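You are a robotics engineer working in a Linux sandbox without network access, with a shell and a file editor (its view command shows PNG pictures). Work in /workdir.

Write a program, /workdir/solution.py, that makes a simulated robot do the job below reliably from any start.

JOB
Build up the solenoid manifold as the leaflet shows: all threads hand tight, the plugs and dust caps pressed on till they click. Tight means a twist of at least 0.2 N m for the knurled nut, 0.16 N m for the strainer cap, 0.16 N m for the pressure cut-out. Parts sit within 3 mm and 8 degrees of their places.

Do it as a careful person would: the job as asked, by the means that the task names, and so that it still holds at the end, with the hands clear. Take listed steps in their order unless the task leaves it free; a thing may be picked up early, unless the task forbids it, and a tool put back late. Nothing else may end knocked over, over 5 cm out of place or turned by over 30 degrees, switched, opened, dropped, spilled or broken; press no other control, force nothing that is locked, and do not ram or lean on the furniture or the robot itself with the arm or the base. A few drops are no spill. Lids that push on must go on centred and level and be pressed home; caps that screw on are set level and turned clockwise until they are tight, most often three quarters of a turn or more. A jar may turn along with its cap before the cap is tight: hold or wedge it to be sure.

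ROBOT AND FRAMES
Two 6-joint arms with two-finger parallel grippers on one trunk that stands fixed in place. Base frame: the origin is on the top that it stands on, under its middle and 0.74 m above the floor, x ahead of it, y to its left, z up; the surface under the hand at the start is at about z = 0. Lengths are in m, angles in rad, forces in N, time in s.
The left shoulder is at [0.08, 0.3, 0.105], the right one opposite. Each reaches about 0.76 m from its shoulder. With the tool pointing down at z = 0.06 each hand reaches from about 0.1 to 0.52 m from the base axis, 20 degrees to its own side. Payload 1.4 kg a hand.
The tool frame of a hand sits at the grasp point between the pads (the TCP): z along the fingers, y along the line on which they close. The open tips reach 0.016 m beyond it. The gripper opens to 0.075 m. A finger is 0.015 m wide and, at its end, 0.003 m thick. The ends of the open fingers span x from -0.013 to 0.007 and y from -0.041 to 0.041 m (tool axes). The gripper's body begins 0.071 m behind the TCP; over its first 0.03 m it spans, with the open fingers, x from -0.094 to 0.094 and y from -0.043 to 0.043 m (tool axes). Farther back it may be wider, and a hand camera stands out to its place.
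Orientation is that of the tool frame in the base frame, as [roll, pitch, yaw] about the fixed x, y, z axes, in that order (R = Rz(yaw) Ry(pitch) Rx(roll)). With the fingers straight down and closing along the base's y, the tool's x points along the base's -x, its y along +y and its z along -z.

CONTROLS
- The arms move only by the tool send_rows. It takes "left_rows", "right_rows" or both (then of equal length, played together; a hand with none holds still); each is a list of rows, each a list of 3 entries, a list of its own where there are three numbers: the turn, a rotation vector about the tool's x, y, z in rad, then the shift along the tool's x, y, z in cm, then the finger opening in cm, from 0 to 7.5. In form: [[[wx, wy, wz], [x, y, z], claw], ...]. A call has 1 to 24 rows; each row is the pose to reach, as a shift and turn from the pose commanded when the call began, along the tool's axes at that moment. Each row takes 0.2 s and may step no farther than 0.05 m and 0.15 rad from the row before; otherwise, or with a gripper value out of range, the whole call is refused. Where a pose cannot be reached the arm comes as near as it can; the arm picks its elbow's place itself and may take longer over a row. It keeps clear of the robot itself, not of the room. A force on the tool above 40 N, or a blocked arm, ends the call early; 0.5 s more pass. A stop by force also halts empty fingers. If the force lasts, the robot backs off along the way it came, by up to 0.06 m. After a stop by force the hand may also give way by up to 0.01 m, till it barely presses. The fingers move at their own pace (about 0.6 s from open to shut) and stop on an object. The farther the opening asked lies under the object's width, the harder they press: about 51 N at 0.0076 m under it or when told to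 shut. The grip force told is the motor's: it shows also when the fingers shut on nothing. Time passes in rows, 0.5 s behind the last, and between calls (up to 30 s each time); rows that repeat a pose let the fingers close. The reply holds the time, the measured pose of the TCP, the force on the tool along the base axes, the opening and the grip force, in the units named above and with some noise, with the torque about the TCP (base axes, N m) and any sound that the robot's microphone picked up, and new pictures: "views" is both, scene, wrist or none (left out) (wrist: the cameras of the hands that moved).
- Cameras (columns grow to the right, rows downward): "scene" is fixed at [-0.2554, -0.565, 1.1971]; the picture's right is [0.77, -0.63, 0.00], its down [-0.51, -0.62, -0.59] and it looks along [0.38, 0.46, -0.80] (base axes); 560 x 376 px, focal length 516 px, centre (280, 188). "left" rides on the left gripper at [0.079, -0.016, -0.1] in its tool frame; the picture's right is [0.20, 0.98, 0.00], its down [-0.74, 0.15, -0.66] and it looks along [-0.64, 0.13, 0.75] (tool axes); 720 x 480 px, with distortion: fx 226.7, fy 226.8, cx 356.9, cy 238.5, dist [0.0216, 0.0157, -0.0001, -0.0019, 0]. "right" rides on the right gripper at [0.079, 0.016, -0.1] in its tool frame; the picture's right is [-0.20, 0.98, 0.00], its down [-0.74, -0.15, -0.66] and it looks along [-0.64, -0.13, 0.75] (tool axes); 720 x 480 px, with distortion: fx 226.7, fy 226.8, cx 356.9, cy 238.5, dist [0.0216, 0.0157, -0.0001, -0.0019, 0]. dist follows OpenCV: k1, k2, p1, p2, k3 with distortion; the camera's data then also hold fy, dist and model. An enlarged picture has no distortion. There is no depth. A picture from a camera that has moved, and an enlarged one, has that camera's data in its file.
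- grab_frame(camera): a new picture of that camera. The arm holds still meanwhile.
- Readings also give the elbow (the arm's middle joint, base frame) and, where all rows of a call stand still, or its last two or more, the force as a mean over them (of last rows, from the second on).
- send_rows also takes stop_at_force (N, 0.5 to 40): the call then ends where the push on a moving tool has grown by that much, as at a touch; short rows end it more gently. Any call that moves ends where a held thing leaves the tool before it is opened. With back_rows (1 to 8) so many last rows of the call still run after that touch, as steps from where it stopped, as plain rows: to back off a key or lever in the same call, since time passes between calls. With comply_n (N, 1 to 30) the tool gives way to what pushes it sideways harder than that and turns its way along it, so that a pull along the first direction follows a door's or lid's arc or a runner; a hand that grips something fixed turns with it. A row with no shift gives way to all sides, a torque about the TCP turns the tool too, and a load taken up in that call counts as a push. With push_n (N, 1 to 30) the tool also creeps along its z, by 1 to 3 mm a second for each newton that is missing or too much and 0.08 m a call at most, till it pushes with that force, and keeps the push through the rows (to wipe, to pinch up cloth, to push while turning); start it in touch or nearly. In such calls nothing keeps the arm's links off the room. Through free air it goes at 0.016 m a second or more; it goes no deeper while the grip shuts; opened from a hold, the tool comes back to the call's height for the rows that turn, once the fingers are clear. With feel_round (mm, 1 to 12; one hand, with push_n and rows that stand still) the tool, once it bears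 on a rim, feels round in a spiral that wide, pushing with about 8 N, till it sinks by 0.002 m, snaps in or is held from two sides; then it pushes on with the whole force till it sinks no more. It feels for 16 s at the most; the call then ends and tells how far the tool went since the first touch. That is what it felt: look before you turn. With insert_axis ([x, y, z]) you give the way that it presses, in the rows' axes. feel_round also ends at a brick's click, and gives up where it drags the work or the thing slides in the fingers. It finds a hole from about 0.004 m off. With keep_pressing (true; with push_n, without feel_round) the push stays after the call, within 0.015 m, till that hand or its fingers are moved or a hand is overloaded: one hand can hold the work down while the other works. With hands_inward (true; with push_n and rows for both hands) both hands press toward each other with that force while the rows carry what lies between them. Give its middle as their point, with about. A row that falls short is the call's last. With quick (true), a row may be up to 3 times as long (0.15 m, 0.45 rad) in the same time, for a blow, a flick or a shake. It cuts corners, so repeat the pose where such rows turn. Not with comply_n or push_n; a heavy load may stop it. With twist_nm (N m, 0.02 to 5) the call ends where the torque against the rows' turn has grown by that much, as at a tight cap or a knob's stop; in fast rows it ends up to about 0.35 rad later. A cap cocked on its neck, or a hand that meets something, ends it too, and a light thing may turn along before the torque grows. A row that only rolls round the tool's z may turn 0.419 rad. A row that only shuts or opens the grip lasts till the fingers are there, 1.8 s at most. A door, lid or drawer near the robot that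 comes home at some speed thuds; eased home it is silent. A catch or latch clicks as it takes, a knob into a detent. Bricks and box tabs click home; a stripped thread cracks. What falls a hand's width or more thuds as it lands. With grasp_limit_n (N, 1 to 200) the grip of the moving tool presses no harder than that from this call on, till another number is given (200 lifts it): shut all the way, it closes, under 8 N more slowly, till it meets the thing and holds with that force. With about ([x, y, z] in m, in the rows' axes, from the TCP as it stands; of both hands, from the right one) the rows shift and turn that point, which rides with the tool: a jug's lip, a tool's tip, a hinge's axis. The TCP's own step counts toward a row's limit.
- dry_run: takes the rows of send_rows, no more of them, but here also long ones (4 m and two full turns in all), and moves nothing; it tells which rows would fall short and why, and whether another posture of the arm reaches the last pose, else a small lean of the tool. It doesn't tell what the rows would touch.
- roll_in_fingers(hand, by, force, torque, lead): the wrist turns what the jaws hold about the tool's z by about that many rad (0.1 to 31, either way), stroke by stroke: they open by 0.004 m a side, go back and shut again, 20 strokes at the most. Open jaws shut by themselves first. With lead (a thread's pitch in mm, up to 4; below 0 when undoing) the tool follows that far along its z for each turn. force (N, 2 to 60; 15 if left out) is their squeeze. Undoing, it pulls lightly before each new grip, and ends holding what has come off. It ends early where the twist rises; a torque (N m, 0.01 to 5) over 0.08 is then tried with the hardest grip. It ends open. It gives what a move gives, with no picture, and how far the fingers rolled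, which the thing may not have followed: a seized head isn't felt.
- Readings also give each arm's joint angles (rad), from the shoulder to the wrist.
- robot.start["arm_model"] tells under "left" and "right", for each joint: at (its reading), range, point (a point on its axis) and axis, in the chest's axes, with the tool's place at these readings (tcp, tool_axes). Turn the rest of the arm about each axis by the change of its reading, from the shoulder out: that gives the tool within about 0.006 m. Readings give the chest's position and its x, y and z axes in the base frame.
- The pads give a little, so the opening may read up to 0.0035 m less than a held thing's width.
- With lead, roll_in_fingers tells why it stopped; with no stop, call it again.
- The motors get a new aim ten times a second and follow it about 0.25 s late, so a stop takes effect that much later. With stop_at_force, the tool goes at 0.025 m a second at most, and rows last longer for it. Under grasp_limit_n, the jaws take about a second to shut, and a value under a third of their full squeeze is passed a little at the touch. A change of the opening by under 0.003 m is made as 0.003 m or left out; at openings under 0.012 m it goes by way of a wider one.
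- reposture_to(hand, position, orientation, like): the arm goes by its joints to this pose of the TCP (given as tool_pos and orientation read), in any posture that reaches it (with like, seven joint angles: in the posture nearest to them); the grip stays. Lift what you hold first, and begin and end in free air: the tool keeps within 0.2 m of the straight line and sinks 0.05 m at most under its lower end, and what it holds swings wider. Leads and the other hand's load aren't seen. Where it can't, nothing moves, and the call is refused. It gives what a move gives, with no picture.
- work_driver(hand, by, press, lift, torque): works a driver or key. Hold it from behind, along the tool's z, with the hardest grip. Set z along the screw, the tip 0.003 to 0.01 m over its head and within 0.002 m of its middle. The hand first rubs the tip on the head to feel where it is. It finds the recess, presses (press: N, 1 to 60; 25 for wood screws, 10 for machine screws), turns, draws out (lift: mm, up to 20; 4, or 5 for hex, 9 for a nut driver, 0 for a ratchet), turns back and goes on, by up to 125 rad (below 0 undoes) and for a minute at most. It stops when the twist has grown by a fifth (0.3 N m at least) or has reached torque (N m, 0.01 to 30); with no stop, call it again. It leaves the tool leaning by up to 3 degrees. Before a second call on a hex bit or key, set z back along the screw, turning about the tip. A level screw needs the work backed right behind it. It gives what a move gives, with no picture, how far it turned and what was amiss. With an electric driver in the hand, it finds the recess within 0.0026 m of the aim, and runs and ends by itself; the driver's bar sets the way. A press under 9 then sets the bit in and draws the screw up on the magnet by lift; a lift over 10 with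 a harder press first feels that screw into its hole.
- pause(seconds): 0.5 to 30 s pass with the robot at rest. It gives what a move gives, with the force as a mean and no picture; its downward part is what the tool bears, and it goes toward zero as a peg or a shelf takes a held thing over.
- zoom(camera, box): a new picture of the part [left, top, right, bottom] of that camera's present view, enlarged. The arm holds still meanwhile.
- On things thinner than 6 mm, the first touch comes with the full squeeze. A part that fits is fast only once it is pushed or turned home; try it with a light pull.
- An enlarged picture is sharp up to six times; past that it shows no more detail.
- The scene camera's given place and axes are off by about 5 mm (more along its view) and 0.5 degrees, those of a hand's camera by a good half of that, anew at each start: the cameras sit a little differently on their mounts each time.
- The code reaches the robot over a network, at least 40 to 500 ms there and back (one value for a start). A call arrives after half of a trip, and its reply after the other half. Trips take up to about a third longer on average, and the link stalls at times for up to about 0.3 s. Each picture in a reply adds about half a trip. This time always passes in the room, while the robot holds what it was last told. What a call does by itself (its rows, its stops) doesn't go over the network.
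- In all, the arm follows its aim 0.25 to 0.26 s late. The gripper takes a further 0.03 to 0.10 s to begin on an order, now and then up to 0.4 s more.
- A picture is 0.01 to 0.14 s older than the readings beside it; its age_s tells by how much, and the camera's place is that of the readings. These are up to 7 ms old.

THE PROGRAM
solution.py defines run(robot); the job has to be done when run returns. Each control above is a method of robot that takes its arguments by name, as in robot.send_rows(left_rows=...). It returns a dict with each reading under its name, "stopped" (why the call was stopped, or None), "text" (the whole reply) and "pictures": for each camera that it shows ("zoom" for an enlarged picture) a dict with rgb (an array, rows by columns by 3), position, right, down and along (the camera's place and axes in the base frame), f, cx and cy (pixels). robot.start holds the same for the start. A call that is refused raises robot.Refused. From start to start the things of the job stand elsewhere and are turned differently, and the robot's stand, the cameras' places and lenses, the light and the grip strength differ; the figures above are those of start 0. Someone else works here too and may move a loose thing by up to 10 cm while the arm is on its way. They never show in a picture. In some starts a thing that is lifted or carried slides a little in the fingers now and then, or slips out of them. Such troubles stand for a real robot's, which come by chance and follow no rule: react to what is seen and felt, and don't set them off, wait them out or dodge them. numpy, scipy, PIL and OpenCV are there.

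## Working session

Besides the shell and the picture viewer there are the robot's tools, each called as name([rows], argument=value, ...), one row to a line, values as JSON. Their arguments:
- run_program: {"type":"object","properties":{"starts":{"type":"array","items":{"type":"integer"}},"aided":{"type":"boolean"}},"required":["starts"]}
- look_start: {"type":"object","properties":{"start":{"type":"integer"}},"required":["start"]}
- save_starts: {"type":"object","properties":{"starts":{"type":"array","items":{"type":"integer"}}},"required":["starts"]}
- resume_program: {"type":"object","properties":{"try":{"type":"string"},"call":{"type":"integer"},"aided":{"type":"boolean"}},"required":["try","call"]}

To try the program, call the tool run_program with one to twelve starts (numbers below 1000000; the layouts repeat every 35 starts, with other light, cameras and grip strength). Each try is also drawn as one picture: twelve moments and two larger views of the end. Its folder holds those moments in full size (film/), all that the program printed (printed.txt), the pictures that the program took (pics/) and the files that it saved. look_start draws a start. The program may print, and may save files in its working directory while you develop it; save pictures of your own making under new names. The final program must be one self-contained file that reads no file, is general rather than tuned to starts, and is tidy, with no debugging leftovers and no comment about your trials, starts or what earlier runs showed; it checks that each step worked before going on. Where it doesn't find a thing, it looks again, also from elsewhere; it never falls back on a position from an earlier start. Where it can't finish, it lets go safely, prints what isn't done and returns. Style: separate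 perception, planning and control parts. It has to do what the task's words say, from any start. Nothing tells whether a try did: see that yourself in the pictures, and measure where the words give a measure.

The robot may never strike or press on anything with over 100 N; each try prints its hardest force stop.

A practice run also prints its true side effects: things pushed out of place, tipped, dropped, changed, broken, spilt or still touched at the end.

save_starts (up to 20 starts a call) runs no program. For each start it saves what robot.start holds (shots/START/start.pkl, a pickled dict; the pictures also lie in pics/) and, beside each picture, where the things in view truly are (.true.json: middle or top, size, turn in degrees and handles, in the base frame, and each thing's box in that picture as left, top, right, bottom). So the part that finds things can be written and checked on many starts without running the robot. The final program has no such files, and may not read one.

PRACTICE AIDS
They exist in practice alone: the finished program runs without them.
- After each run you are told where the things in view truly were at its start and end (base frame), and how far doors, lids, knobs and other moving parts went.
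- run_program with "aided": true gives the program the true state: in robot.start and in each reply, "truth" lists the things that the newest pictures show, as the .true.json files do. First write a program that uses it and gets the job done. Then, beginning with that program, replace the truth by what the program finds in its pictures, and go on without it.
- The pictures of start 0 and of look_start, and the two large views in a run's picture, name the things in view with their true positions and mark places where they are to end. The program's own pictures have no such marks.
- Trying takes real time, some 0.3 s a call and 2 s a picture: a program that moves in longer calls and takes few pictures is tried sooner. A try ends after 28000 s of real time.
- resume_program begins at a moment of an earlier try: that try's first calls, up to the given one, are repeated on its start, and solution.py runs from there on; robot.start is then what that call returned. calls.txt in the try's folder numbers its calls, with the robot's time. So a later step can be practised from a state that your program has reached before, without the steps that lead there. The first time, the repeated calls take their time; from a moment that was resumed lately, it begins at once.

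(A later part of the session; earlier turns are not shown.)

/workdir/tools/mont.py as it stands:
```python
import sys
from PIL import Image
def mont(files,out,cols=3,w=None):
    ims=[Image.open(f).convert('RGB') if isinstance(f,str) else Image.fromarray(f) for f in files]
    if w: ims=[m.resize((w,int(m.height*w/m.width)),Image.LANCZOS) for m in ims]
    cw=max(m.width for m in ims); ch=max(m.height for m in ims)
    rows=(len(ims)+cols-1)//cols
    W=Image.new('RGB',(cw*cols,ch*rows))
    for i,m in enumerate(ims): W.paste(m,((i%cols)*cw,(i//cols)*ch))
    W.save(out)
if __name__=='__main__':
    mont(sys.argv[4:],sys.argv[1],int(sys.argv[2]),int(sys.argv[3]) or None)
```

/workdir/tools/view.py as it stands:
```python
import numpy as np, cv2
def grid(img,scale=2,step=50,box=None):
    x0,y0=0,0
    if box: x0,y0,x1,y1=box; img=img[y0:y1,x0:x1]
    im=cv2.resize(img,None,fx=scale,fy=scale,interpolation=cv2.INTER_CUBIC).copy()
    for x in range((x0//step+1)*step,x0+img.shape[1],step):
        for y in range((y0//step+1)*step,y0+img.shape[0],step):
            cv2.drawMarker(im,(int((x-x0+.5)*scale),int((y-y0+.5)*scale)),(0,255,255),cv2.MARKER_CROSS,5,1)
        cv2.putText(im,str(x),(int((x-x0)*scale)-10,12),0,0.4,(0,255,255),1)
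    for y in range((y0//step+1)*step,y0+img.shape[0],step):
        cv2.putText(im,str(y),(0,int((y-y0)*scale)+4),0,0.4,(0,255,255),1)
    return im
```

```bash
cd /workdir && cat src/head.py src/a_geometry.py src/c_kinematics.py
```

```text
import cv2
import numpy as np
from scipy.spatial.transform import Rotation
# =====================================================================================================================
# Geometry: poses are 4 x 4 matrices, lengths are in metres unless a name or a docstring says otherwise
# =====================================================================================================================

MM = 1e-3
DEG = np.pi / 180
X, Y, Z = np.eye(3)


def rot(vector):
    return cv2.Rodrigues(np.asarray(vector, float))[0]


def rotvec(matrix):
    return Rotation.from_matrix(matrix[:3, :3]).as_rotvec()


def pose(position=(0, 0, 0), turn=(0, 0, 0)):
    """A pose from a position and a rotation, which is a vector or a matrix."""
    result = np.eye(4)
    result[:3, :3] = turn if np.ndim(turn) == 2 else rot(turn)
    result[:3, 3] = position
    return result


def inv(frame):
    return pose(-frame[:3, :3].T @ frame[:3, 3], frame[:3, :3].T)


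def apply(frame, points):
    return np.asarray(points, float) @ frame[:3, :3].T + frame[:3, 3]


def nudged(frame, step):
    """The frame shifted by step[:3] and turned about its own origin by step[3:], both in the outer axes."""
    return pose(frame[:3, 3] + step[:3], rot(step[3:]) @ frame[:3, :3])


def shifted(frame, shift):
    return pose(frame[:3, 3] + shift, frame[:3, :3])


def difference(to, start):
    """The step with which nudged() takes one frame to the other."""
    return np.r_[to[:3, 3] - start[:3, 3], rotvec(to[:3, :3] @ start[:3, :3].T)]


def unit(vectors):
    return vectors / (np.linalg.norm(vectors, axis=-1, keepdims=True) + 1e-12)


def wrap(angle):
    return (angle + np.pi) % (2 * np.pi) - np.pi


def heading(vector):
    return np.arctan2(vector[1], vector[0])


def turn_between(a, b):
    """The shortest rotation vector that takes direction a to direction b."""
    axis = np.cross(a, b)
    return unit(axis) * np.arctan2(np.linalg.norm(axis), np.dot(a, b))


class Solid:
    """A convex body lofted through rings of corners, with one colour class."""

    def __init__(self, rings, colour, sharp=True):
        rings = np.asarray(rings, float)
        count, sides = rings.shape[:2]
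        self.colour, self.sharp, self.rings = colour, sharp, rings
        self.corners = rings.reshape(-1, 3)
        self.middle = (self.corners.min(0) + self.corners.max(0)) / 2
        self.radius = np.linalg.norm(self.corners - self.middle, axis=1).max()
        ahead = np.roll(rings, -1, axis=1)
        walls = np.cross(ahead[1:] - rings[:-1], rings[1:] - ahead[:-1]).reshape(-1, 3)
        caps = [np.cross(ring, np.roll(ring, -1, axis=0)).sum(0) for ring in (rings[0], rings[-1])]
        spots = np.r_[(rings[:-1] + rings[1:] + ahead[:-1] + ahead[1:]).reshape(-1, 3) / 4, rings[[0, -1]].mean(1)]
        normals = unit(np.r_[walls, caps])
        self.normals = normals * np.sign(((spots - self.corners.mean(0)) * normals).sum(1))[:, None]
        self.offsets = (self.normals * spots).sum(1)
        index = np.arange(count * sides).reshape(count, sides)
        foot, top = np.full((1, sides), len(walls)), np.full((1, sides), len(walls) + 1)
        self.edges = np.r_[np.c_[index.ravel(), np.roll(index, -1, 1).ravel()],
                           np.c_[index[:-1].ravel(), index[1:].ravel()]]
        self.faces = np.r_[np.c_[np.r_[foot, index[:-1]].ravel(), np.r_[index[:-1], top].ravel()],
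                           np.c_[index[:-1].ravel(), np.roll(index[:-1], 1, 1).ravel()]]
        self.creases = (self.normals[self.faces[:, 0]] * self.normals[self.faces[:, 1]]).sum(1) < np.cos(28 * DEG)

    def moved(self, frame):
        return Solid(apply(frame, self.rings), self.colour, self.sharp)

    def outline(self, eye):
        """The edges that can show from a viewpoint: creases with a face toward it, and the silhouette."""
        facing = (self.normals @ eye > self.offsets)[self.faces]
        return np.flatnonzero((facing[:, 0] != facing[:, 1]) | (self.creases & facing.any(1)))

    def hit(self, eye, rays):
        """Which unit rays from the eye meet the body, how far off, and on which face."""
        toward = self.middle - eye
        along = rays @ toward
        near = np.flatnonzero((along > 0) & (toward @ toward - along ** 2 < self.radius ** 2))
        rate = rays[near] @ self.normals.T
        reach = (self.offsets - 1e-5 - self.normals @ eye) / np.where(np.abs(rate) < 1e-9, 1e-9, rate)
        entries = np.where(rate < 0, reach, -np.inf)
        entry = entries.max(1, initial=-np.inf)
        met = (entry > 0) & (entry < np.where(rate > 0, reach, np.inf).min(1, initial=np.inf))
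        return near[met], entry[met], entries[met].argmax(1)

    def distance(self, points):
        """A close lower bound of the points' distance from the body; below zero inside it."""
        return (points @ self.normals.T - self.offsets).max(1)


def placed(rings, at, axis):
    """Rings given in millimetres about the z axis, turned onto another axis and put at a place."""
    return (np.asarray(rings, float) @ rot(turn_between(Z, axis)).T + at) * MM


def lathe(profile, colour, at=(0, 0, 0), axis=Z, sides=32, phase=0.0, sharp=True):
    """A turned or, with few sides, a faceted body from (radius, height) pairs in millimetres."""
    angles = phase + 2 * np.pi * np.arange(sides) / sides
    grow = 1 / np.cos(np.pi / sides) if sides <= 8 else 2 / (1 + np.cos(np.pi / sides))
    return Solid(placed([np.c_[r * grow * np.cos(angles), r * grow * np.sin(angles), np.full(sides, z)]
                         for r, z in profile], at, axis), colour, sharp)


def rod(radius, low, high, colour, **place):
    return lathe([(radius, low), (radius, high)], colour, **place)


def block(xs, ys, zs, colour, bevel=0.0, at=(0, 0, 0), sharp=True):
    """A box between limits in millimetres, with its edges bevelled if asked."""
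    def ring(z, inset, cut):
        (x0, x1), (y0, y1) = (xs[0] + inset, xs[1] - inset), (ys[0] + inset, ys[1] - inset)
        if not bevel:
            return [(x0, y0, z), (x1, y0, z), (x1, y1, z), (x0, y1, z)]
        return [(x0 + cut, y0, z), (x1 - cut, y0, z), (x1, y0 + cut, z), (x1, y1 - cut, z),
                (x1 - cut, y1, z), (x0 + cut, y1, z), (x0, y1 - cut, z), (x0, y0 + cut, z)]

    levels = [(zs[0], 0, 0), (zs[1], 0, 0)]
    if bevel:
        levels = [(zs[0], bevel, 0.01), (zs[0] + bevel, 0, bevel), (zs[1] - bevel, 0, bevel), (zs[1], bevel, 0.01)]
    return Solid(placed([ring(*level) for level in levels], at, Z), colour, sharp)


def tube(inner, outer, low, high, colour, sides=20):
    """A hollow cylinder as a list of convex staves."""
    staves = []
    for k in range(sides):
        a, b = (np.array([np.cos(t), np.sin(t)]) * 2 / (1 + np.cos(np.pi / sides))
                for t in 2 * np.pi * np.array([k - 0.01, k + 1.01]) / sides)
        staves.append(Solid(np.array([[(*p, z) for p in (inner * a, outer * a, outer * b, inner * b)]
                                      for z in (low, high)]) * MM, colour))
    return staves
# =====================================================================================================================
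# Kinematics
# =====================================================================================================================

REAL_JOINTS = [0, 1, 3, 4, 5, 6]
UPRIGHT = np.array([0, 0, 0, 0, np.pi / 2, 0])


class Chain:
    """One arm's joints: a turntable, three parallel pitch joints, a yaw joint and a roll joint."""

    def __init__(self, model, chest):
        self.limits = np.array(model["range"])[REAL_JOINTS]
        self.at = np.array(model["at"])[REAL_JOINTS]
        self.points = np.array(model["point"])[REAL_JOINTS] + chest
        self.axes = unit(np.array(model["axis"])[REAL_JOINTS])
        self.tool = pose(model["tcp"] + chest, Rotation.from_matrix(np.transpose(model["tool_axes"])).as_matrix())
        links = self.links(UPRIGHT[None])[0]
        self.points = np.array([apply(link, point) for link, point in zip(links, self.points)])
        self.axes = np.round([link[:3, :3] @ axis for link, axis in zip(links, self.axes)])
        self.tool = pose((links[5] @ self.tool)[:3, 3])
        self.at, self.base = UPRIGHT, self.points[0, :2]
        self.wrist = np.array([self.points[5, 0], self.base[1], self.points[4, 2]])

    def links(self, joints):
        """For each row of joint angles, how each of the six links has moved from the model's posture."""
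        moved, result = np.eye(4), []
        for point, axis, angle in zip(self.points, self.axes, (joints - self.at).T):
            cross = np.cross(np.eye(3), axis)
            step = np.tile(np.eye(4), (len(joints), 1, 1))
            step[:, :3, :3] += np.sin(angle)[:, None, None] * cross + (1 - np.cos(angle))[:, None, None] * (cross @ cross)
            step[:, :3, 3] = point - step[:, :3, :3] @ point
            moved = moved @ step
            result.append(moved)
        return np.stack(result, 1)

    def forward(self, joints):
        tools = self.links(np.atleast_2d(joints))[:, 5] @ self.tool
        return tools if np.ndim(joints) == 2 else tools[0]

    def lines(self, joints):
        """A point on each joint's axis, the axes, and the tool's pose."""
        links = self.links(joints[None])[0]
        points = np.einsum("kij,kj->ki", links[:, :3, :3], self.points) + links[:, :3, 3]
        return points, np.einsum("kij,kj->ki", links[:, :3, :3], self.axes), links[5] @ self.tool

    def jacobian(self, joints):
        points, axes, tool = self.lines(joints)
        return np.r_[np.cross(axes, tool[:3, 3] - points).T, axes.T]

    def inverse(self, tools):
        """The elbow-up joint angles for each tool pose, and the least room (rad) that they leave to any limit."""
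        tools = np.reshape(tools, (-1, 4, 4))
        turn = tools[:, :3, :3]
        wrist = tools[:, :3, 3] + turn @ (self.wrist - self.tool[:3, 3]) - np.r_[self.base, 0]
        bearing = np.arctan2(wrist[:, 1], wrist[:, 0])
        local = Rotation.from_rotvec(-bearing[:, None] * Z).as_matrix() @ turn
        pitch = np.arctan2(local[:, 0, 2], local[:, 2, 2])
        pitch = (pitch + np.pi / 2) % (2 * np.pi) - np.pi / 2
        yaw, roll = -np.arcsin(np.clip(local[:, 1, 2], -1, 1)), np.arctan2(local[:, 1, 0], local[:, 1, 1])
        flat = self.points[:, 2] + 1j * (self.points[:, 0] - self.base[0])
        upper, fore, hand = flat[2] - flat[1], flat[3] - flat[2], self.wrist[2] - flat[3].real
        span = wrist[:, 2] + 1j * np.hypot(wrist[:, 0], wrist[:, 1]) - hand * np.exp(1j * pitch) - flat[1]
        cosine = (abs(span) ** 2 - abs(upper) ** 2 - abs(fore) ** 2) / (2 * abs(upper) * abs(fore))
        bend = np.arccos(np.clip(cosine, -1, 1))
        elbow = bend - np.angle(fore / upper)
        shoulder = np.angle(span / (upper + fore * np.exp(1j * elbow)))
        joints = UPRIGHT + np.c_[bearing, shoulder, elbow, pitch - shoulder - elbow, yaw, roll] * self.axes.sum(1)
        room = np.minimum(joints - self.limits[:, 0], self.limits[:, 1] - joints).min(1)
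        return joints, np.minimum(room, np.where(cosine < 1, bend - 0.35, -1))
```

```bash
cd /workdir && cat dev/lib0.py dev/vis0.py dev/ba.py
```

```text
import sys,pickle
sys.path.insert(0,'/workdir/tools')
from mont import mont
from view import grid
for f in ('src/head.py','src/a_geometry.py','dev/vis0.py'): exec(open('/workdir/'+f).read())
np.set_printoptions(precision=4,suppress=True,linewidth=170)
WOOD, DARK, LIGHT, BRASS, COPPER, RED, GREEN, BLUE, ANY = range(9)

class View:
    def __init__(self, picture):
        self.rgb = picture['rgb']
        self.f, self.centre = picture['f'], np.array([picture['cx'], picture['cy']]) - 0.5
        if 'dist' in picture and picture['dist'] is not None:
            self.centre = self.centre + 0.5
            K = np.array([[self.f, 0, self.centre[0]], [0, picture['fy'], self.centre[1]], [0, 0, 1]])
            K2 = K.copy(); K2[1, 1] = self.f
            self.rgb = cv2.undistort(self.rgb, K, np.asarray(picture['dist'], float), None, K2)
        axes = np.array([picture['right'], picture['down'], picture['along']]).T
        self.camera = pose(picture['position'], Rotation.from_matrix(axes).as_matrix())
        self.size = np.array(self.rgb.shape[1::-1])
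        self.tone = cv2.GaussianBlur(self.rgb.astype(np.float32), (0, 0), 0.7)
    def project(self, points):
        local = apply(inv(self.camera), points)
        return self.f * local[..., :2] / np.maximum(local[..., 2:], 1e-3) + self.centre
    def rays(self, pixels):
        flat = (np.asarray(pixels, float) - self.centre) / self.f
        return unit(np.c_[flat, np.ones(len(flat))]) @ self.camera[:3, :3].T
    def on_plane(self, pixels, height):
        rays, eye = self.rays(pixels), self.camera[:3, 3]
        return eye + rays * ((height - eye[2]) / rays[:, 2:])
    def inside(self, pixels, margin=0):
        return ((pixels >= margin) & (pixels < self.size - 1 - margin)).all(-1)

def cast(bodies, eye, rays):
    depth = np.full(len(rays), np.inf); colour = np.full(len(rays), ANY); normal = np.zeros((len(rays), 3)); owner=np.full(len(rays),-1)
    for k,(solids, frame) in enumerate(bodies):
        local_eye, local_rays = apply(inv(frame), eye), rays @ frame[:3, :3]
        for solid in solids:
            which, far, face = solid.hit(local_eye, local_rays)
            nearer = far < depth[which]
            which = which[nearer]
            depth[which], colour[which], owner[which] = far[nearer], solid.colour, k
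            normal[which] = solid.normals[face[nearer]] @ frame[:3, :3].T
    return depth, colour, normal, owner

def edge_samples(view, solids, frame, others=(), spacing=4.0):
    eye = view.camera[:3, 3]
    local_eye = apply(inv(frame), eye)
    ids=[];ends=[]
    for k,s in enumerate(solids):
        if not s.sharp: continue
        e=s.edges[s.outline(local_eye)]; ids.append(np.c_[np.full(len(e),k),e]); ends.append(s.corners[e])
    ids=np.concatenate(ids);ends=np.concatenate(ends)
    world=apply(frame,ends)
    ok=(apply(inv(view.camera),world)[...,2]>0.02).all(1)
    ids,ends,world=ids[ok],ends[ok],world[ok]
    px=view.project(world); ln=np.linalg.norm(px[:,1]-px[:,0],axis=1); cum=np.cumsum(ln)
    at=np.arange(spacing/2,cum[-1],spacing); e=np.searchsorted(cum,at); lam=1-(cum[e]-at)/ln[e]
    pts=ends[e,0]+lam[:,None]*(ends[e,1]-ends[e,0]); w=apply(frame,pts); uv=view.project(w)
    tan=unit(px[e,1]-px[e,0]); nor=np.c_[-tan[:,1],tan[:,0]]
    ok=view.inside(uv,4); e,lam,pts,w,uv,nor=e[ok],lam[ok],pts[ok],w[ok],uv[ok],nor[ok]
    n=len(e)
    depth,col,nrm,own=cast([(solids,frame),*others],eye,view.rays(np.r_[uv,uv-1.5*nor,uv+1.5*nor]))
    far=np.linalg.norm(w-eye,axis=1)
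    depth=np.minimum(depth,9)
    ok=(depth[:n]>far-0.0006)&((col[n:2*n]!=col[2*n:])|((nrm[n:2*n]*nrm[2*n:]).sum(1)<0.85))
    return dict(pts=pts[ok],nor=nor[ok],uv=uv[ok],ca=col[n:2*n][ok],cb=col[2*n:][ok],ids=ids[e[ok]],lam=lam[ok])

def strips(image, uv, nor, reach):
    steps=np.arange(-reach,reach+1); tan=np.c_[nor[:,1],-nor[:,0]]
    out=0
    for side in (-1.3,0,1.3):
        g=(uv[:,None]+side*tan[:,None]+steps[:,None]*nor[:,None]).astype(np.float32)
        out=out+cv2.remap(image,g[...,0],g[...,1],cv2.INTER_LINEAR,borderMode=cv2.BORDER_REPLICATE)
    return out/3

def find_edges(view,S,reach,sigma):
    p=strips(view.tone,S['uv'],S['nor'],reach+2)
    d=(p[:,2:]-p[:,:-2])/(p.mean(1,keepdims=True)+25); m=d.mean(2,keepdims=True)
    g=np.sqrt(m[...,0]**2+3*((d-m)**2).sum(2))
    peak=(g[:,1:-1]>=g[:,:-2])&(g[:,1:-1]>g[:,2:])
    off=np.arange(-reach,reach+1)+np.clip(0.5*(g[:,2:]-g[:,:-2])/(2*g[:,1:-1]-g[:,2:]-g[:,:-2]+1e-9),-.5,.5)
    sc=peak*np.minimum(g[:,1:-1],0.4)**0.7*np.exp(-0.5*(off/sigma)**2)
    k=sc.argmax(1); i=np.arange(len(k))
    return off[i,k],np.minimum(1,g[:,1:-1][i,k]/0.15)*(sc[i,k]>0)

def overlay(view,bodies,scale=1.5,others=(),box=None):
    im=cv2.resize(view.rgb,None,fx=scale,fy=scale,interpolation=cv2.INTER_CUBIC)
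    for k,(s,T) in enumerate(bodies):
        try: S=edge_samples(view,s,T,[b for j,b in enumerate(bodies) if j!=k]+list(others),3/scale*1.5)
        except Exception: continue
        for u in S['uv']:
            x,y=np.round((u+.5)*scale-.5).astype(int); im[y,x]=(0,255,255) if k%2==0 else (255,0,255)
    if box: im=im[int(box[1]*scale):int(box[3]*scale),int(box[0]*scale):int(box[2]*scale)]
    return im
def jac_pose(view,w,nor,origin):
    """d(pixel.n)/d(step) for a body step about origin"""
    R=view.camera[:3,:3]; l=apply(inv(view.camera),w)
    g=(np.c_[nor,-(nor*l[:,:2]).sum(1)/l[:,2]]*(view.f/l[:,2:]))@R.T
    return np.c_[g,np.cross(w-origin,g)],g
def fit_cam(view,bodies,sig=(0.006,0.05),sched=(30,20,12,8,5,3,3),others=()):
    C0=view.camera.copy(); P=np.diag(np.repeat(np.array(sig)**-2.,3))
    for reach in sched:
        A=[];
        for k,(s,T) in enumerate(bodies):
            S=edge_samples(view,s,T,[b for j,b in enumerate(bodies) if j!=k]+list(others),5)
            if len(S['uv'])==0: continue
            off,w=find_edges(view,S,reach,reach*0.6)
            J,_=jac_pose(view,apply(T,S['pts']),S['nor'],view.camera[:3,3]); A.append((-J,off,w))
        J,off,w=[np.concatenate(a) for a in zip(*A)]
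        x=np.zeros(6);e=difference(view.camera,C0)
        for it in range(6):
            r=off-J@x; W=w/(1+(r/max(0.8,reach/4))**2)**2/max(1,reach/2)**2
            x=np.linalg.solve(J.T@(J*W[:,None])+P,J.T@(W*off)-P@e)
        view.camera=nudged(view.camera,x)
    r=off-J@x
    return (w*(np.abs(r)<1.2)).mean()
def search_cam(view,bodies,n=25,sig=(0.003,0.025),others=()):
    C0=view.camera.copy();best=(-1,C0);rng=np.random.default_rng(0)
    for k in range(n):
        view.camera=nudged(C0,rng.normal(size=6)*np.repeat(sig,3)*(k>0))
        q=fit_cam(view,bodies,others=others)
        if q>best[0]: best=(q,view.camera.copy())
        if q>0.5: break
    view.camera=best[1]; return best[0]
def bundle(groups,build,params,free,poses,pose_sig,sched=(6,4,3,3,3),cam_sig=(0.01,0.05),others=lambda v:(),psig=3.0,verbose=True):
    """groups: list of lists of views sharing one camera; build(params)-> list of solids lists; poses: list of frames"""
    nb=len(poses);npar=len(free);N=npar+6*nb+6*len(groups)
    for reach in sched:
        B=build(params); D=[]
        for k in free:
            q=dict(params);q[k]+=0.05;D.append(build(q))
        H=np.zeros((N,N));b=np.zeros(N);Js=[];offs=[];ws=[]
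        for gi,g in enumerate(groups):
            for v in g:
                for bi in getattr(v,'only',range(nb)):
                    T=poses[bi]
                    try: S=edge_samples(v,B[bi],T,[(B[j],poses[j]) for j in getattr(v,'only',range(nb)) if j!=bi]+list(others(v)),4)
                    except (ValueError,IndexError): continue
                    if len(S['uv'])<3: continue
                    off,w=find_edges(v,S,reach,reach*0.7); W=apply(T,S['pts'])
                    J=np.zeros((len(off),N),np.float32)
                    Jb,gr=jac_pose(v,W,S['nor'],T[:3,3]); J[:,npar+6*bi:npar+6*bi+6]=Jb
                    J[:,npar+6*nb+6*gi:npar+6*nb+6*gi+6]=-jac_pose(v,W,S['nor'],v.camera[:3,3])[0]
                    st=np.r_[0,np.cumsum([len(s.corners) for s in B[bi]])]; i0=st[S['ids'][:,0]]+S['ids'][:,1]; i1=st[S['ids'][:,0]]+S['ids'][:,2]
                    c0=np.concatenate([s.corners for s in B[bi]]); gl=gr@T[:3,:3]
                    for pi,Dk in enumerate(D):
                        dc=(np.concatenate([s.corners for s in Dk[bi]])-c0)/0.05
                        J[:,pi]=((dc[i0]*(1-S['lam'][:,None])+dc[i1]*S['lam'][:,None])*gl).sum(1)
                    Js.append(J);offs.append(off);ws.append(w)
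        J=np.concatenate(Js).astype(float);off=np.concatenate(offs);w=np.concatenate(ws)
        P=np.r_[np.full(npar,psig),np.concatenate(pose_sig),np.tile(np.repeat(cam_sig,3),len(groups))]**-2.
        x=np.zeros(N)
        for it in range(5):
            r=off-J@x;W=w/(1+(r/max(0.8,reach/3))**2)**2
            H=J.T@(J*W[:,None])+np.diag(P); x=np.linalg.solve(H,J.T@(W*off))
        for i,k in enumerate(free): params[k]+=x[i]
        for i in range(nb): poses[i]=nudged(poses[i],x[npar+6*i:npar+6*i+6])
        for i,g in enumerate(groups):
            C=nudged(g[0].camera,x[npar+6*nb+6*i:npar+6*nb+6*i+6])
            for v in g: v.camera=C
        if verbose: print('reach',reach,'n',len(off),'inl',(w*(np.abs(r)<1)).mean().round(3),'med',np.median(np.abs(r)).round(2))
    return np.sqrt(np.diag(np.linalg.inv(H)))[:npar]
def tool_pose(r,s): return pose(r[s+'_tool_pos'],Rotation.from_euler('xyz',r[s+'_orientation']).as_matrix())
def show(p): return 'dict('+', '.join('%s=%.2f'%kv for kv in p.items())+')'
```

```bash
cd /workdir && cat dev/man0.py dev/parts0.py dev/common1.py dev/collect_survey.py; cat tools/mont.py tools/view.py
```

```text
MP=dict(pitch=72,xe=183,yf=-30,yb=84,zpl=8,zpipe=31,rpipe=8,bx=16,by=14,bz0=14,bz1=45,bev=2,hexr=12.5,hz1=53,rp=6.5,zsh=97,rt=6,ztc=106,rtop=4.8,zp=107.5,
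 tx=17,ty0=20,ty1=22,tz0=40,tz1=85,rb=6,ry=7,yy0=66,yy1=78,xh=148,rh=14,zhs=77,rht=13,zhc=87.5,rhtop=12,zh=89,rhi=10.5,ys=62,rs=7.2,rsi=6.4,zs=68,
 nr=11,nz0=16,nz1=46,n2r=6.5,n2z0=58,n2z1=64,n3r=5.5,n3z=73,n3top=3.6,zn=76.4,xb=110,yb1=-19,yb2=69,rbolt=4.5,zb=13,lx=40,ly0=-28,ly1=-16,px=16,py0=49,py1=78,cx=6,cy=13,cz=31)
def manifold(p):
    class P: pass
    P.__dict__
    g=type('g',(),p)
    s=[block((-g.xe,g.xe),(g.yf,g.yb),(0,g.zpl),DARK),rod(g.rpipe,-g.xh,g.xh,COPPER,at=(0,0,g.zpipe),axis=X),
       block((-g.lx,g.lx),(g.ly0,g.ly1),(g.zpl,g.zpl+.1),LIGHT)]
    for x in (-g.pitch,0,g.pitch):
        s+=[block((-g.bx,g.bx),(-g.by,g.by),(g.bz0,g.bz1),BRASS,g.bev,at=(x,0,0)),
            rod(g.hexr,g.bz1,g.hz1,BRASS,at=(x,0,0),sides=6,phase=np.pi/6),
            rod(g.rp,g.hz1,g.zsh,LIGHT,at=(x,0,0)),lathe([(g.rt,g.zsh),(g.rt,g.ztc),(g.rtop,g.zp)],LIGHT,at=(x,0,0)),
            block((-g.tx,g.tx),(g.ty0,g.ty1),(g.tz0,g.tz1),LIGHT,at=(x,0,0)),
            rod(g.rb,0,g.yy0,COPPER,at=(x,0,g.zpipe),axis=Y),rod(g.ry,g.yy0,g.yy1,BRASS,at=(x,0,g.zpipe),axis=Y)]
    h=(-g.xh,0,0);n=(g.xh,0,0)
    s+=[rod(g.rh,g.zpl,g.zhs,BRASS,at=h),lathe([(g.rht,g.zhs),(g.rht,g.zhc),(g.rhtop,g.zh)],BRASS,at=h),rod(g.rhi,g.zh-1,g.zh+.05,ANY,at=h),
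        rod(g.nr,g.nz0,g.nz1,BRASS,at=n,sides=6,phase=0),rod(4,g.nz1,g.n2z0,COPPER,at=n),rod(g.n2r,g.n2z0,g.n2z1,BRASS,at=n,sides=6,phase=0),
        lathe([(g.n3r,g.n2z1),(g.n3r,g.n3z),(g.n3top,g.zn)],BRASS,at=n)]
    for k,c in ((-1,RED),(1,BLUE)):
        x=k*g.xh
        s+=[rod(g.rs,0,g.ys-8,COPPER,at=(x,0,g.zpipe),axis=Y),rod(g.rs,g.zpipe+8,g.zs,COPPER,at=(x,g.ys,0)),rod(g.rsi,g.zs-1,g.zs+.05,ANY,at=(x,g.ys,0)),
            rod(g.rs,-8,8,COPPER,at=(x,g.ys-5,g.zpipe+5),axis=unit(Y+Z),sharp=False),
            block((x-g.px,x+g.px),(g.py0,g.py1),(g.zpl,g.zpl+.1),c),
            block((-g.cx,g.cx),(-g.cy,g.cy),(g.zpl,g.cz),COPPER,at=(k*g.xb,0,0))]
        s+=[rod(g.rbolt,g.zpl,g.zb,LIGHT,at=(k*g.xb,y,0),sides=6) for y in (g.yb1,g.yb2)]
    return s
G=lambda p:type('g',(),p)
def ring(p): g=G(p);return tube(g.ri,g.ro,0,g.h,DARK)
def nut(p): g=G(p);return [lathe([(g.r0,0),(g.r,g.c0),(g.r,g.c1),(g.r1,g.h)],BRASS),rod(g.ri,g.h-1,g.h+.05,ANY)]
def scap(p): g=G(p);return [lathe([(g.r0,0),(g.r,g.c1),(g.r1,g.h)],BRASS)]
def dcap(p): g=G(p);return [lathe([(g.r0,0),(g.r,g.c1),(g.r1,g.h)],RED)]
def strainer(p): g=G(p);return [rod(g.r,0,g.c1,DARK),rod(g.r1,g.c1,g.h,LIGHT),rod(g.ri,g.h-1,g.h+.05,DARK)]
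def cut(p): g=G(p);return [rod(g.rh,0,g.z1,BRASS,sides=6,phase=g.ph/57.3),lathe([(g.rs0,g.z1),(g.rs,g.z1b),(g.rs,g.z2)],LIGHT),rod(g.rr,g.z2b,g.z3,RED),lathe([(g.r,g.z3),(g.r,g.z4),(g.r1,g.z5)],LIGHT),rod(g.ri,g.z5,g.h,DARK)]
def coil(p):
    g=G(p);s=[block((-g.w,g.w),(-g.d,g.d),(0,g.h),GREEN),rod(g.ro,g.h-1,g.h+.05,LIGHT),rod(g.ri,g.h-1,g.h+.1,ANY),block((-g.lx,g.lx),(-g.d-.05,0),(g.lz0,g.lz1),LIGHT),
     block((-g.sx,g.sx),(-g.sy,-g.d),(g.sz0,g.sz),GREEN)]
    for xs,ys in (((-g.ox,-g.ix),(-g.oy,g.oy)),((g.ix,g.ox),(-g.oy,g.oy)),((-g.ox,g.ox),(g.iy,g.oy)),((-g.ox,g.ox),(-g.oy,-g.iy))): s.append(block(xs,ys,(g.sz,g.oz),DARK,at=(0,-g.yc,0)))
    return s
def plug(p):
    g=G(p);return [block((-g.bx,g.bx),(-g.by,g.by),(0,g.z1),DARK),block((-g.w,g.w),(-g.d0,g.d1),(g.z1,g.h),LIGHT,g.bev),
       rod(g.rh,g.d0,g.y1,LIGHT,at=(0,0,g.gz),axis=-Y,sides=6,phase=g.ph/57.3),lathe([(g.rg,g.y1),(g.rg,g.y2b),(g.rg1,g.y2)],DARK,at=(0,0,g.gz),axis=-Y)]
def holder(p):
    g=G(p);s=[block((-g.L,g.L),(-g.W,g.W),(0,g.z1),WOOD)]
    for x in (-g.p,0,g.p):
        for xs,ys in (((-g.ox,-g.ix),(-g.oy,g.oy)),((g.ix,g.ox),(-g.oy,g.oy)),((-g.ox,g.ox),(g.iy,g.oy)),((-g.ox,g.ox),(-g.oy,-g.iy))): s.append(block(xs,ys,(g.z1,g.h),WOOD,at=(x,g.yc,0)))
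    return s
PP=dict(ring=dict(ri=7.3,ro=11.5,h=8),nut=dict(r0=12.5,r=13.3,c0=1,c1=15,r1=12,h=16,ri=6),scap=dict(r0=17.5,r=17.7,c1=25,r1=16,h=27),dcap=dict(r0=10.5,r=10.6,c1=15,r1=9.7,h=16),
 strainer=dict(r=9.8,c1=42,r1=10,h=48,ri=8),cut=dict(rh=8,z1=10,ph=0,rs0=11,rs=12,z1b=11,z2=17,rr=12.8,z2b=17.5,z3=21.5,r=12.8,z4=43,r1=11,z5=45.3,ri=7.5,h=46),
 coil=dict(w=19,d=19,h=40,ro=12,ri=7.5,lx=15,lz0=26,lz1=34,sx=14,sy=52,sz0=0,sz=12,ox=13,oy=11,ix=10.5,iy=8.5,oz=20,yc=38),
 plug=dict(bx=9,by=7,z1=9,w=12.5,d0=12.5,d1=12.5,h=36,bev=2,rh=7.5,y1=18,gz=22,ph=0,rg=6.5,y2b=24.5,rg1=5.8,y2=25.5),
 holder=dict(L=95,W=22,z1=14,p=64,ox=15,oy=13,ix=10.5,iy=8.5,h=21,yc=0))
def lying(c,up,local):
    z=np.array([np.cos(up),np.sin(up),0]);return z
import pickle,time
LOG=[]
def tool_pose(r,s): return pose(r[s+'_tool_pos'],Rotation.from_euler('xyz',r[s+'_orientation']).as_matrix())
DOWN=np.diag([-1,1,-1.])
def down(yaw,tilt=0,side=0): return rot([0,0,yaw])@rot([0,-tilt,0])@rot([side,0,0])@DOWN
class H:
    def __init__(s,robot,side):
        s.r=robot;s.s=side;s.last=robot.start;s.c=Chain(robot.start['arm_model'][side],np.array([0,0,0.105]))
        s.cmd=tool_pose(robot.start,side);s.g=7.5
        p=robot.start['pictures'][side]; s.mount=inv(s.cmd)@pose(p['position'],Rotation.from_matrix(np.array([p['right'],p['down'],p['along']]).T).as_matrix());s.p0=p
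    def q(s): return s.c.inverse(s.cmd)[0][0]
    def play(s,poses,hold=1,**kw):
        poses=list(poses)+[poses[-1]]*hold
        while poses:
            part,poses=poses[:20],poses[20:]
            rows=[[list(rotvec(inv(s.cmd)@T)),list(100*(inv(s.cmd)@T)[:3,3]),s.g] for T in part]
            s.last=s.r.send_rows(**{s.s+'_rows':rows},**kw);s.cmd=part[-1]
            if s.last['stopped'] or 'out of reach' in s.last['text']:
                s.cmd=tool_pose(s.last,s.s);print('STOP',s.last['stopped'],s.last['text'][-300:]);break
        return s.last
    def joint(s,q,**kw):
        q0=s.q()
        for n in range(1,99):
            P=s.c.forward(q0+np.linspace(0,1,n+1)[:,None]*(q-q0))
            d=np.array([difference(a,b) for a,b in zip(P[1:],P[:-1])])
            if np.linalg.norm(d[:,:3],axis=1).max()<0.045 and np.linalg.norm(d[:,3:],axis=1).max()<0.145: break
        return s.play(P[1:],**kw)
    def go(s,T,**kw):
        q,room=s.c.inverse(T)
        if room[0]<0.02: print('unreachable',T[:3,3]);return None
        return s.joint(q[0],**kw)
    def line(s,T,step=0.03,**kw):
        d=difference(T,s.cmd);n=int(max(1,np.ceil(np.linalg.norm(d[:3])/step),np.ceil(np.linalg.norm(d[3:])/0.14)))
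        return s.play([nudged(s.cmd,d*k/n) for k in range(1,n+1)],**kw)
    def shot(s,name,box=None):
        r=s.r.grab_frame(camera=s.s) if box is None else s.r.zoom(camera=s.s,box=[float(b) for b in box])
        p=r['pictures'][s.s if box is None else 'zoom']
        LOG.append(dict(name=name,side=s.s,pic=p,truth=r.get('truth'),read={k:v for k,v in s.last.items() if k!='pictures'},cmd=s.cmd))
    def aim(s,name,P,w):
        l=apply(inv(s.cmd@s.mount),P);c=np.clip(s.p0['f']*l[:2]/l[2]+[357,238],[w/2,w/3],[720-w/2,480-w/3])
        s.shot(name,[c[0]-w/2,c[1]-w/3,c[0]+w/2,c[1]+w/3])
def scene_zoom(robot,name,P,w=93,**kw):
    p=robot.start['pictures']['scene'];d=np.array(P)-p['position']; z=d@p['along'];h=w*376/560
    c=np.clip([p['cx']+p['f']*(d@p['right'])/z,p['cy']+p['f']*(d@p['down'])/z],[w/2,h/2],[560-w/2,376-h/2])
    r=robot.zoom(camera='scene',box=[c[0]-w/2,c[1]-h/2,c[0]+w/2,c[1]+h/2]); LOG.append(dict(name=name,pic=r['pictures']['zoom'],truth=r.get('truth'),**kw))
def tiles(robot,name,read):
    for j in range(3):
        for i in range(3):
            r=robot.zoom(camera='scene',box=[i*560/3,j*376/3,(i+1)*560/3,(j+1)*376/3]); LOG.append(dict(name='%s%d'%(name,3*j+i),pic=r['pictures']['zoom'],truth=r.get('truth'),read={k:v for k,v in read.items() if k!='pictures'}))
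def save(robot): pickle.dump((robot.start,LOG),open('log.pkl','wb'))
import cv2
import numpy as np
from scipy.spatial.transform import Rotation
# =====================================================================================================================
# Geometry: poses are 4 x 4 matrices, lengths are in metres unless a name or a docstring says otherwise
# =====================================================================================================================

MM = 1e-3
DEG = np.pi / 180
X, Y, Z = np.eye(3)


def rot(vector):
    return cv2.Rodrigues(np.asarray(vector, float))[0]


def rotvec(matrix):
    return Rotation.from_matrix(matrix[:3, :3]).as_rotvec()


def pose(position=(0, 0, 0), turn=(0, 0, 0)):
    """A pose from a position and a rotation, which is a vector or a matrix."""
    result = np.eye(4)
    result[:3, :3] = turn if np.ndim(turn) == 2 else rot(turn)
    result[:3, 3] = position
    return result


def inv(frame):
    return pose(-frame[:3, :3].T @ frame[:3, 3], frame[:3, :3].T)


def apply(frame, points):
    return np.asarray(points, float) @ frame[:3, :3].T + frame[:3, 3]


def nudged(frame, step):
    """The frame shifted by step[:3] and turned about its own origin by step[3:], both in the outer axes."""
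    return pose(frame[:3, 3] + step[:3], rot(step[3:]) @ frame[:3, :3])


def shifted(frame, shift):
    return pose(frame[:3, 3] + shift, frame[:3, :3])


def difference(to, start):
    """The step with which nudged() takes one frame to the other."""
    return np.r_[to[:3, 3] - start[:3, 3], rotvec(to[:3, :3] @ start[:3, :3].T)]


def unit(vectors):
    return vectors / (np.linalg.norm(vectors, axis=-1, keepdims=True) + 1e-12)


def wrap(angle):
    return (angle + np.pi) % (2 * np.pi) - np.pi


def heading(vector):
    return np.arctan2(vector[1], vector[0])


def turn_between(a, b):
    """The shortest rotation vector that takes direction a to direction b."""
    axis = np.cross(a, b)
    return unit(axis) * np.arctan2(np.linalg.norm(axis), np.dot(a, b))


class Solid:
    """A convex body lofted through rings of corners, with one colour class."""

    def __init__(self, rings, colour, sharp=True):
        rings = np.asarray(rings, float)
        count, sides = rings.shape[:2]
        self.colour, self.sharp, self.rings = colour, sharp, rings
        self.corners = rings.reshape(-1, 3)
        self.middle = (self.corners.min(0) + self.corners.max(0)) / 2
        self.radius = np.linalg.norm(self.corners - self.middle, axis=1).max()
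        ahead = np.roll(rings, -1, axis=1)
        walls = np.cross(ahead[1:] - rings[:-1], rings[1:] - ahead[:-1]).reshape(-1, 3)
        caps = [np.cross(ring, np.roll(ring, -1, axis=0)).sum(0) for ring in (rings[0], rings[-1])]
        spots = np.r_[(rings[:-1] + rings[1:] + ahead[:-1] + ahead[1:]).reshape(-1, 3) / 4, rings[[0, -1]].mean(1)]
        normals = unit(np.r_[walls, caps])
        self.normals = normals * np.sign(((spots - self.corners.mean(0)) * normals).sum(1))[:, None]
        self.offsets = (self.normals * spots).sum(1)
        index = np.arange(count * sides).reshape(count, sides)
        foot, top = np.full((1, sides), len(walls)), np.full((1, sides), len(walls) + 1)
        self.edges = np.r_[np.c_[index.ravel(), np.roll(index, -1, 1).ravel()],
                           np.c_[index[:-1].ravel(), index[1:].ravel()]]
        self.faces = np.r_[np.c_[np.r_[foot, index[:-1]].ravel(), np.r_[index[:-1], top].ravel()],
                           np.c_[index[:-1].ravel(), np.roll(index[:-1], 1, 1).ravel()]]
        self.creases = (self.normals[self.faces[:, 0]] * self.normals[self.faces[:, 1]]).sum(1) < np.cos(28 * DEG)

    def moved(self, frame):
        return Solid(apply(frame, self.rings), self.colour, self.sharp)

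    def outline(self, eye):
        """The edges that can show from a viewpoint: creases with a face toward it, and the silhouette."""
        facing = (self.normals @ eye > self.offsets)[self.faces]
        return np.flatnonzero((facing[:, 0] != facing[:, 1]) | (self.creases & facing.any(1)))

    def hit(self, eye, rays):
        """Which unit rays from the eye meet the body, how far off, and on which face."""
        toward = self.middle - eye
        along = rays @ toward
        near = np.flatnonzero((along > 0) & (toward @ toward - along ** 2 < self.radius ** 2))
        rate = rays[near] @ self.normals.T
        reach = (self.offsets - 1e-5 - self.normals @ eye) / np.where(np.abs(rate) < 1e-9, 1e-9, rate)
        entries = np.where(rate < 0, reach, -np.inf)
        entry = entries.max(1, initial=-np.inf)
        met = (entry > 0) & (entry < np.where(rate > 0, reach, np.inf).min(1, initial=np.inf))
        return near[met], entry[met], entries[met].argmax(1)

    def distance(self, points):
        """A close lower bound of the points' distance from the body; below zero inside it."""
        return (points @ self.normals.T - self.offsets).max(1)


def placed(rings, at, axis):
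    """Rings given in millimetres about the z axis, turned onto another axis and put at a place."""
    return (np.asarray(rings, float) @ rot(turn_between(Z, axis)).T + at) * MM


def lathe(profile, colour, at=(0, 0, 0), axis=Z, sides=32, phase=0.0, sharp=True):
    """A turned or, with few sides, a faceted body from (radius, height) pairs in millimetres."""
    angles = phase + 2 * np.pi * np.arange(sides) / sides
    grow = 1 / np.cos(np.pi / sides) if sides <= 8 else 2 / (1 + np.cos(np.pi / sides))
    return Solid(placed([np.c_[r * grow * np.cos(angles), r * grow * np.sin(angles), np.full(sides, z)]
                         for r, z in profile], at, axis), colour, sharp)


def rod(radius, low, high, colour, **place):
    return lathe([(radius, low), (radius, high)], colour, **place)


def block(xs, ys, zs, colour, bevel=0.0, at=(0, 0, 0), sharp=True):
    """A box between limits in millimetres, with its edges bevelled if asked."""
    def ring(z, inset, cut):
        (x0, x1), (y0, y1) = (xs[0] + inset, xs[1] - inset), (ys[0] + inset, ys[1] - inset)
        if not bevel:
            return [(x0, y0, z), (x1, y0, z), (x1, y1, z), (x0, y1, z)]
        return [(x0 + cut, y0, z), (x1 - cut, y0, z), (x1, y0 + cut, z), (x1, y1 - cut, z),
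                (x1 - cut, y1, z), (x0 + cut, y1, z), (x0, y1 - cut, z), (x0, y0 + cut, z)]

    levels = [(zs[0], 0, 0), (zs[1], 0, 0)]
    if bevel:
        levels = [(zs[0], bevel, 0.01), (zs[0] + bevel, 0, bevel), (zs[1] - bevel, 0, bevel), (zs[1], bevel, 0.01)]
    return Solid(placed([ring(*level) for level in levels], at, Z), colour, sharp)


def tube(inner, outer, low, high, colour, sides=20):
    """A hollow cylinder as a list of convex staves."""
    staves = []
    for k in range(sides):
        a, b = (np.array([np.cos(t), np.sin(t)]) * 2 / (1 + np.cos(np.pi / sides))
                for t in 2 * np.pi * np.array([k - 0.01, k + 1.01]) / sides)
        staves.append(Solid(np.array([[(*p, z) for p in (inner * a, outer * a, outer * b, inner * b)]
                                      for z in (low, high)]) * MM, colour))
    return staves
# =====================================================================================================================
# Kinematics
# =====================================================================================================================

REAL_JOINTS = [0, 1, 3, 4, 5, 6]
UPRIGHT = np.array([0, 0, 0, 0, np.pi / 2, 0])


class Chain:
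    """One arm's joints: a turntable, three parallel pitch joints, a yaw joint and a roll joint."""

    def __init__(self, model, chest):
        self.limits = np.array(model["range"])[REAL_JOINTS]
        self.at = np.array(model["at"])[REAL_JOINTS]
        self.points = np.array(model["point"])[REAL_JOINTS] + chest
        self.axes = unit(np.array(model["axis"])[REAL_JOINTS])
        self.tool = pose(model["tcp"] + chest, Rotation.from_matrix(np.transpose(model["tool_axes"])).as_matrix())
        links = self.links(UPRIGHT[None])[0]
        self.points = np.array([apply(link, point) for link, point in zip(links, self.points)])
        self.axes = np.round([link[:3, :3] @ axis for link, axis in zip(links, self.axes)])
        self.tool = pose((links[5] @ self.tool)[:3, 3])
        self.at, self.base = UPRIGHT, self.points[0, :2]
        self.wrist = np.array([self.points[5, 0], self.base[1], self.points[4, 2]])

    def links(self, joints):
        """For each row of joint angles, how each of the six links has moved from the model's posture."""
        moved, result = np.eye(4), []
        for point, axis, angle in zip(self.points, self.axes, (joints - self.at).T):
            cross = np.cross(np.eye(3), axis)
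            step = np.tile(np.eye(4), (len(joints), 1, 1))
            step[:, :3, :3] += np.sin(angle)[:, None, None] * cross + (1 - np.cos(angle))[:, None, None] * (cross @ cross)
            step[:, :3, 3] = point - step[:, :3, :3] @ point
            moved = moved @ step
            result.append(moved)
        return np.stack(result, 1)

    def forward(self, joints):
        tools = self.links(np.atleast_2d(joints))[:, 5] @ self.tool
        return tools if np.ndim(joints) == 2 else tools[0]

    def lines(self, joints):
        """A point on each joint's axis, the axes, and the tool's pose."""
        links = self.links(joints[None])[0]
        points = np.einsum("kij,kj->ki", links[:, :3, :3], self.points) + links[:, :3, 3]
        return points, np.einsum("kij,kj->ki", links[:, :3, :3], self.axes), links[5] @ self.tool

    def jacobian(self, joints):
        points, axes, tool = self.lines(joints)
        return np.r_[np.cross(axes, tool[:3, 3] - points).T, axes.T]

    def inverse(self, tools):
        """The elbow-up joint angles for each tool pose, and the least room (rad) that they leave to any limit."""
        tools = np.reshape(tools, (-1, 4, 4))
        turn = tools[:, :3, :3]
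        wrist = tools[:, :3, 3] + turn @ (self.wrist - self.tool[:3, 3]) - np.r_[self.base, 0]
        bearing = np.arctan2(wrist[:, 1], wrist[:, 0])
        local = Rotation.from_rotvec(-bearing[:, None] * Z).as_matrix() @ turn
        pitch = np.arctan2(local[:, 0, 2], local[:, 2, 2])
        pitch = (pitch + np.pi / 2) % (2 * np.pi) - np.pi / 2
        yaw, roll = -np.arcsin(np.clip(local[:, 1, 2], -1, 1)), np.arctan2(local[:, 1, 0], local[:, 1, 1])
        flat = self.points[:, 2] + 1j * (self.points[:, 0] - self.base[0])
        upper, fore, hand = flat[2] - flat[1], flat[3] - flat[2], self.wrist[2] - flat[3].real
        span = wrist[:, 2] + 1j * np.hypot(wrist[:, 0], wrist[:, 1]) - hand * np.exp(1j * pitch) - flat[1]
        cosine = (abs(span) ** 2 - abs(upper) ** 2 - abs(fore) ** 2) / (2 * abs(upper) * abs(fore))
        bend = np.arccos(np.clip(cosine, -1, 1))
        elbow = bend - np.angle(fore / upper)
        shoulder = np.angle(span / (upper + fore * np.exp(1j * elbow)))
        joints = UPRIGHT + np.c_[bearing, shoulder, elbow, pitch - shoulder - elbow, yaw, roll] * self.axes.sum(1)
        room = np.minimum(joints - self.limits[:, 0], self.limits[:, 1] - joints).min(1)
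        return joints, np.minimum(room, np.where(cosine < 1, bend - 0.35, -1))
import pickle,time
LOG=[]
def tool_pose(r,s): return pose(r[s+'_tool_pos'],Rotation.from_euler('xyz',r[s+'_orientation']).as_matrix())
DOWN=np.diag([-1,1,-1.])
def down(yaw,tilt=0,side=0): return rot([0,0,yaw])@rot([0,-tilt,0])@rot([side,0,0])@DOWN
class H:
    def __init__(s,robot,side):
        s.r=robot;s.s=side;s.last=robot.start;s.c=Chain(robot.start['arm_model'][side],np.array([0,0,0.105]))
        s.cmd=tool_pose(robot.start,side);s.g=7.5
        p=robot.start['pictures'][side]; s.mount=inv(s.cmd)@pose(p['position'],Rotation.from_matrix(np.array([p['right'],p['down'],p['along']]).T).as_matrix());s.p0=p
    def q(s): return s.c.inverse(s.cmd)[0][0]
    def play(s,poses,hold=1,**kw):
        poses=list(poses)+[poses[-1]]*hold
        while poses:
            part,poses=poses[:20],poses[20:]
            rows=[[list(rotvec(inv(s.cmd)@T)),list(100*(inv(s.cmd)@T)[:3,3]),s.g] for T in part]
            s.last=s.r.send_rows(**{s.s+'_rows':rows},**kw);s.cmd=part[-1]
            if s.last['stopped'] or 'out of reach' in s.last['text']:
                s.cmd=tool_pose(s.last,s.s);print('STOP',s.last['stopped'],s.last['text'][-300:]);break
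        return s.last
    def joint(s,q,**kw):
        q0=s.q()
        for n in range(1,99):
            P=s.c.forward(q0+np.linspace(0,1,n+1)[:,None]*(q-q0))
            d=np.array([difference(a,b) for a,b in zip(P[1:],P[:-1])])
            if np.linalg.norm(d[:,:3],axis=1).max()<0.045 and np.linalg.norm(d[:,3:],axis=1).max()<0.145: break
        return s.play(P[1:],**kw)
    def go(s,T,**kw):
        q,room=s.c.inverse(T)
        if room[0]<0.02: print('unreachable',T[:3,3]);return None
        return s.joint(q[0],**kw)
    def line(s,T,step=0.03,**kw):
        d=difference(T,s.cmd);n=int(max(1,np.ceil(np.linalg.norm(d[:3])/step),np.ceil(np.linalg.norm(d[3:])/0.14)))
        return s.play([nudged(s.cmd,d*k/n) for k in range(1,n+1)],**kw)
    def shot(s,name,box=None):
        r=s.r.grab_frame(camera=s.s) if box is None else s.r.zoom(camera=s.s,box=[float(b) for b in box])
        p=r['pictures'][s.s if box is None else 'zoom']
        LOG.append(dict(name=name,side=s.s,pic=p,truth=r.get('truth'),read={k:v for k,v in s.last.items() if k!='pictures'},cmd=s.cmd))
    def aim(s,name,P,w):
        l=apply(inv(s.cmd@s.mount),P);c=np.clip(s.p0['f']*l[:2]/l[2]+[357,238],[w/2,w/3],[720-w/2,480-w/3])
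        s.shot(name,[c[0]-w/2,c[1]-w/3,c[0]+w/2,c[1]+w/3])
def scene_zoom(robot,name,P,w=93,**kw):
    p=robot.start['pictures']['scene'];d=np.array(P)-p['position']; z=d@p['along'];h=w*376/560
    c=np.clip([p['cx']+p['f']*(d@p['right'])/z,p['cy']+p['f']*(d@p['down'])/z],[w/2,h/2],[560-w/2,376-h/2])
    r=robot.zoom(camera='scene',box=[c[0]-w/2,c[1]-h/2,c[0]+w/2,c[1]+h/2]); LOG.append(dict(name=name,pic=r['pictures']['zoom'],truth=r.get('truth'),**kw))
def tiles(robot,name,read):
    for j in range(3):
        for i in range(3):
            r=robot.zoom(camera='scene',box=[i*560/3,j*376/3,(i+1)*560/3,(j+1)*376/3]); LOG.append(dict(name='%s%d'%(name,3*j+i),pic=r['pictures']['zoom'],truth=r.get('truth'),read={k:v for k,v in read.items() if k!='pictures'}))
def save(robot): pickle.dump((robot.start,LOG),open('log.pkl','wb'))
def run(robot):
    A=[H(robot,'left'),H(robot,'right')]
    tiles(robot,'A',robot.start)
    p=robot.start['pictures']['scene'];look=p['position']-p['along']*p['position'][2]/p['along'][2]
    look=np.array([0.33,np.clip(look[1],-0.25,0.22),0.04])
    for h in A:
        q=h.q();h.joint(np.array([q[0],-0.1,1.6,1.3,1.57,0]));h.joint(np.array([-1.3,-0.1,1.6,1.3,1.57,0]))
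    tiles(robot,'B',A[1].last)
    rng=np.random.default_rng(int(abs(p['position'][0])*1e4))
    for h in A:
        k=0
        h.joint(np.array([0,-0.1,1.6,1.3,1.57,0]))
        for _ in range(20000):
            T=pose([rng.uniform(.15,.38),look[1]+rng.uniform(-.3,.3),rng.uniform(.145,.22)],down(rng.uniform(-3.1,3.1),rng.uniform(-.9,.5)*(k%2),rng.uniform(-.6,.6)*(k%2)))
            q,room=h.c.inverse(T);C=T@h.mount;l=apply(inv(C),look)
            if room[0]<0.05 or l[2]<0.1 or l[2]>0.4 or abs(l[0]/l[2])>0.6 or not -0.7<l[1]/l[2]<0.0: continue
            P=h.c.forward(h.q()+np.linspace(0,1,15)[:,None]*(q[0]-h.q()))
            pts=np.concatenate([apply(t,[[0,0,0.016],[0,.04,.016],[0,-.04,.016],[.09,0,-.09],[-.09,0,-.07],[0,.07,-.07],[0,-.07,-.07]]) for t in P])
            if pts[:,2].min()<0.122 or pts[:,0].max()>0.47 or np.hypot(pts[:,0],pts[:,1]).min()<0.14: continue
            h.joint(q[0]);h.aim('m%s%d'%(h.s[0],k),look,480);k+=1
            if k==10: break
        h.joint(np.array([h.q()[0],-0.1,1.6,1.3,1.57,0]));h.joint(np.array([-1.3,-0.1,1.6,1.3,1.57,0]))
    save(robot)
import sys
from PIL import Image
def mont(files,out,cols=3,w=None):
    ims=[Image.open(f).convert('RGB') if isinstance(f,str) else Image.fromarray(f) for f in files]
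    if w: ims=[m.resize((w,int(m.height*w/m.width)),Image.LANCZOS) for m in ims]
    cw=max(m.width for m in ims); ch=max(m.height for m in ims)
    rows=(len(ims)+cols-1)//cols
    W=Image.new('RGB',(cw*cols,ch*rows))
    for i,m in enumerate(ims): W.paste(m,((i%cols)*cw,(i//cols)*ch))
    W.save(out)
if __name__=='__main__':
    mont(sys.argv[4:],sys.argv[1],int(sys.argv[2]),int(sys.argv[3]) or None)
import numpy as np, cv2
def grid(img,scale=2,step=50,box=None):
    x0,y0=0,0
    if box: x0,y0,x1,y1=box; img=img[y0:y1,x0:x1]
    im=cv2.resize(img,None,fx=scale,fy=scale,interpolation=cv2.INTER_CUBIC).copy()
    for x in range((x0//step+1)*step,x0+img.shape[1],step):
        for y in range((y0//step+1)*step,y0+img.shape[0],step):
            cv2.drawMarker(im,(int((x-x0+.5)*scale),int((y-y0+.5)*scale)),(0,255,255),cv2.MARKER_CROSS,5,1)
        cv2.putText(im,str(x),(int((x-x0)*scale)-10,12),0,0.4,(0,255,255),1)
    for y in range((y0//step+1)*step,y0+img.shape[0],step):
        cv2.putText(im,str(y),(0,int((y-y0)*scale)+4),0,0.4,(0,255,255),1)
    return im
```

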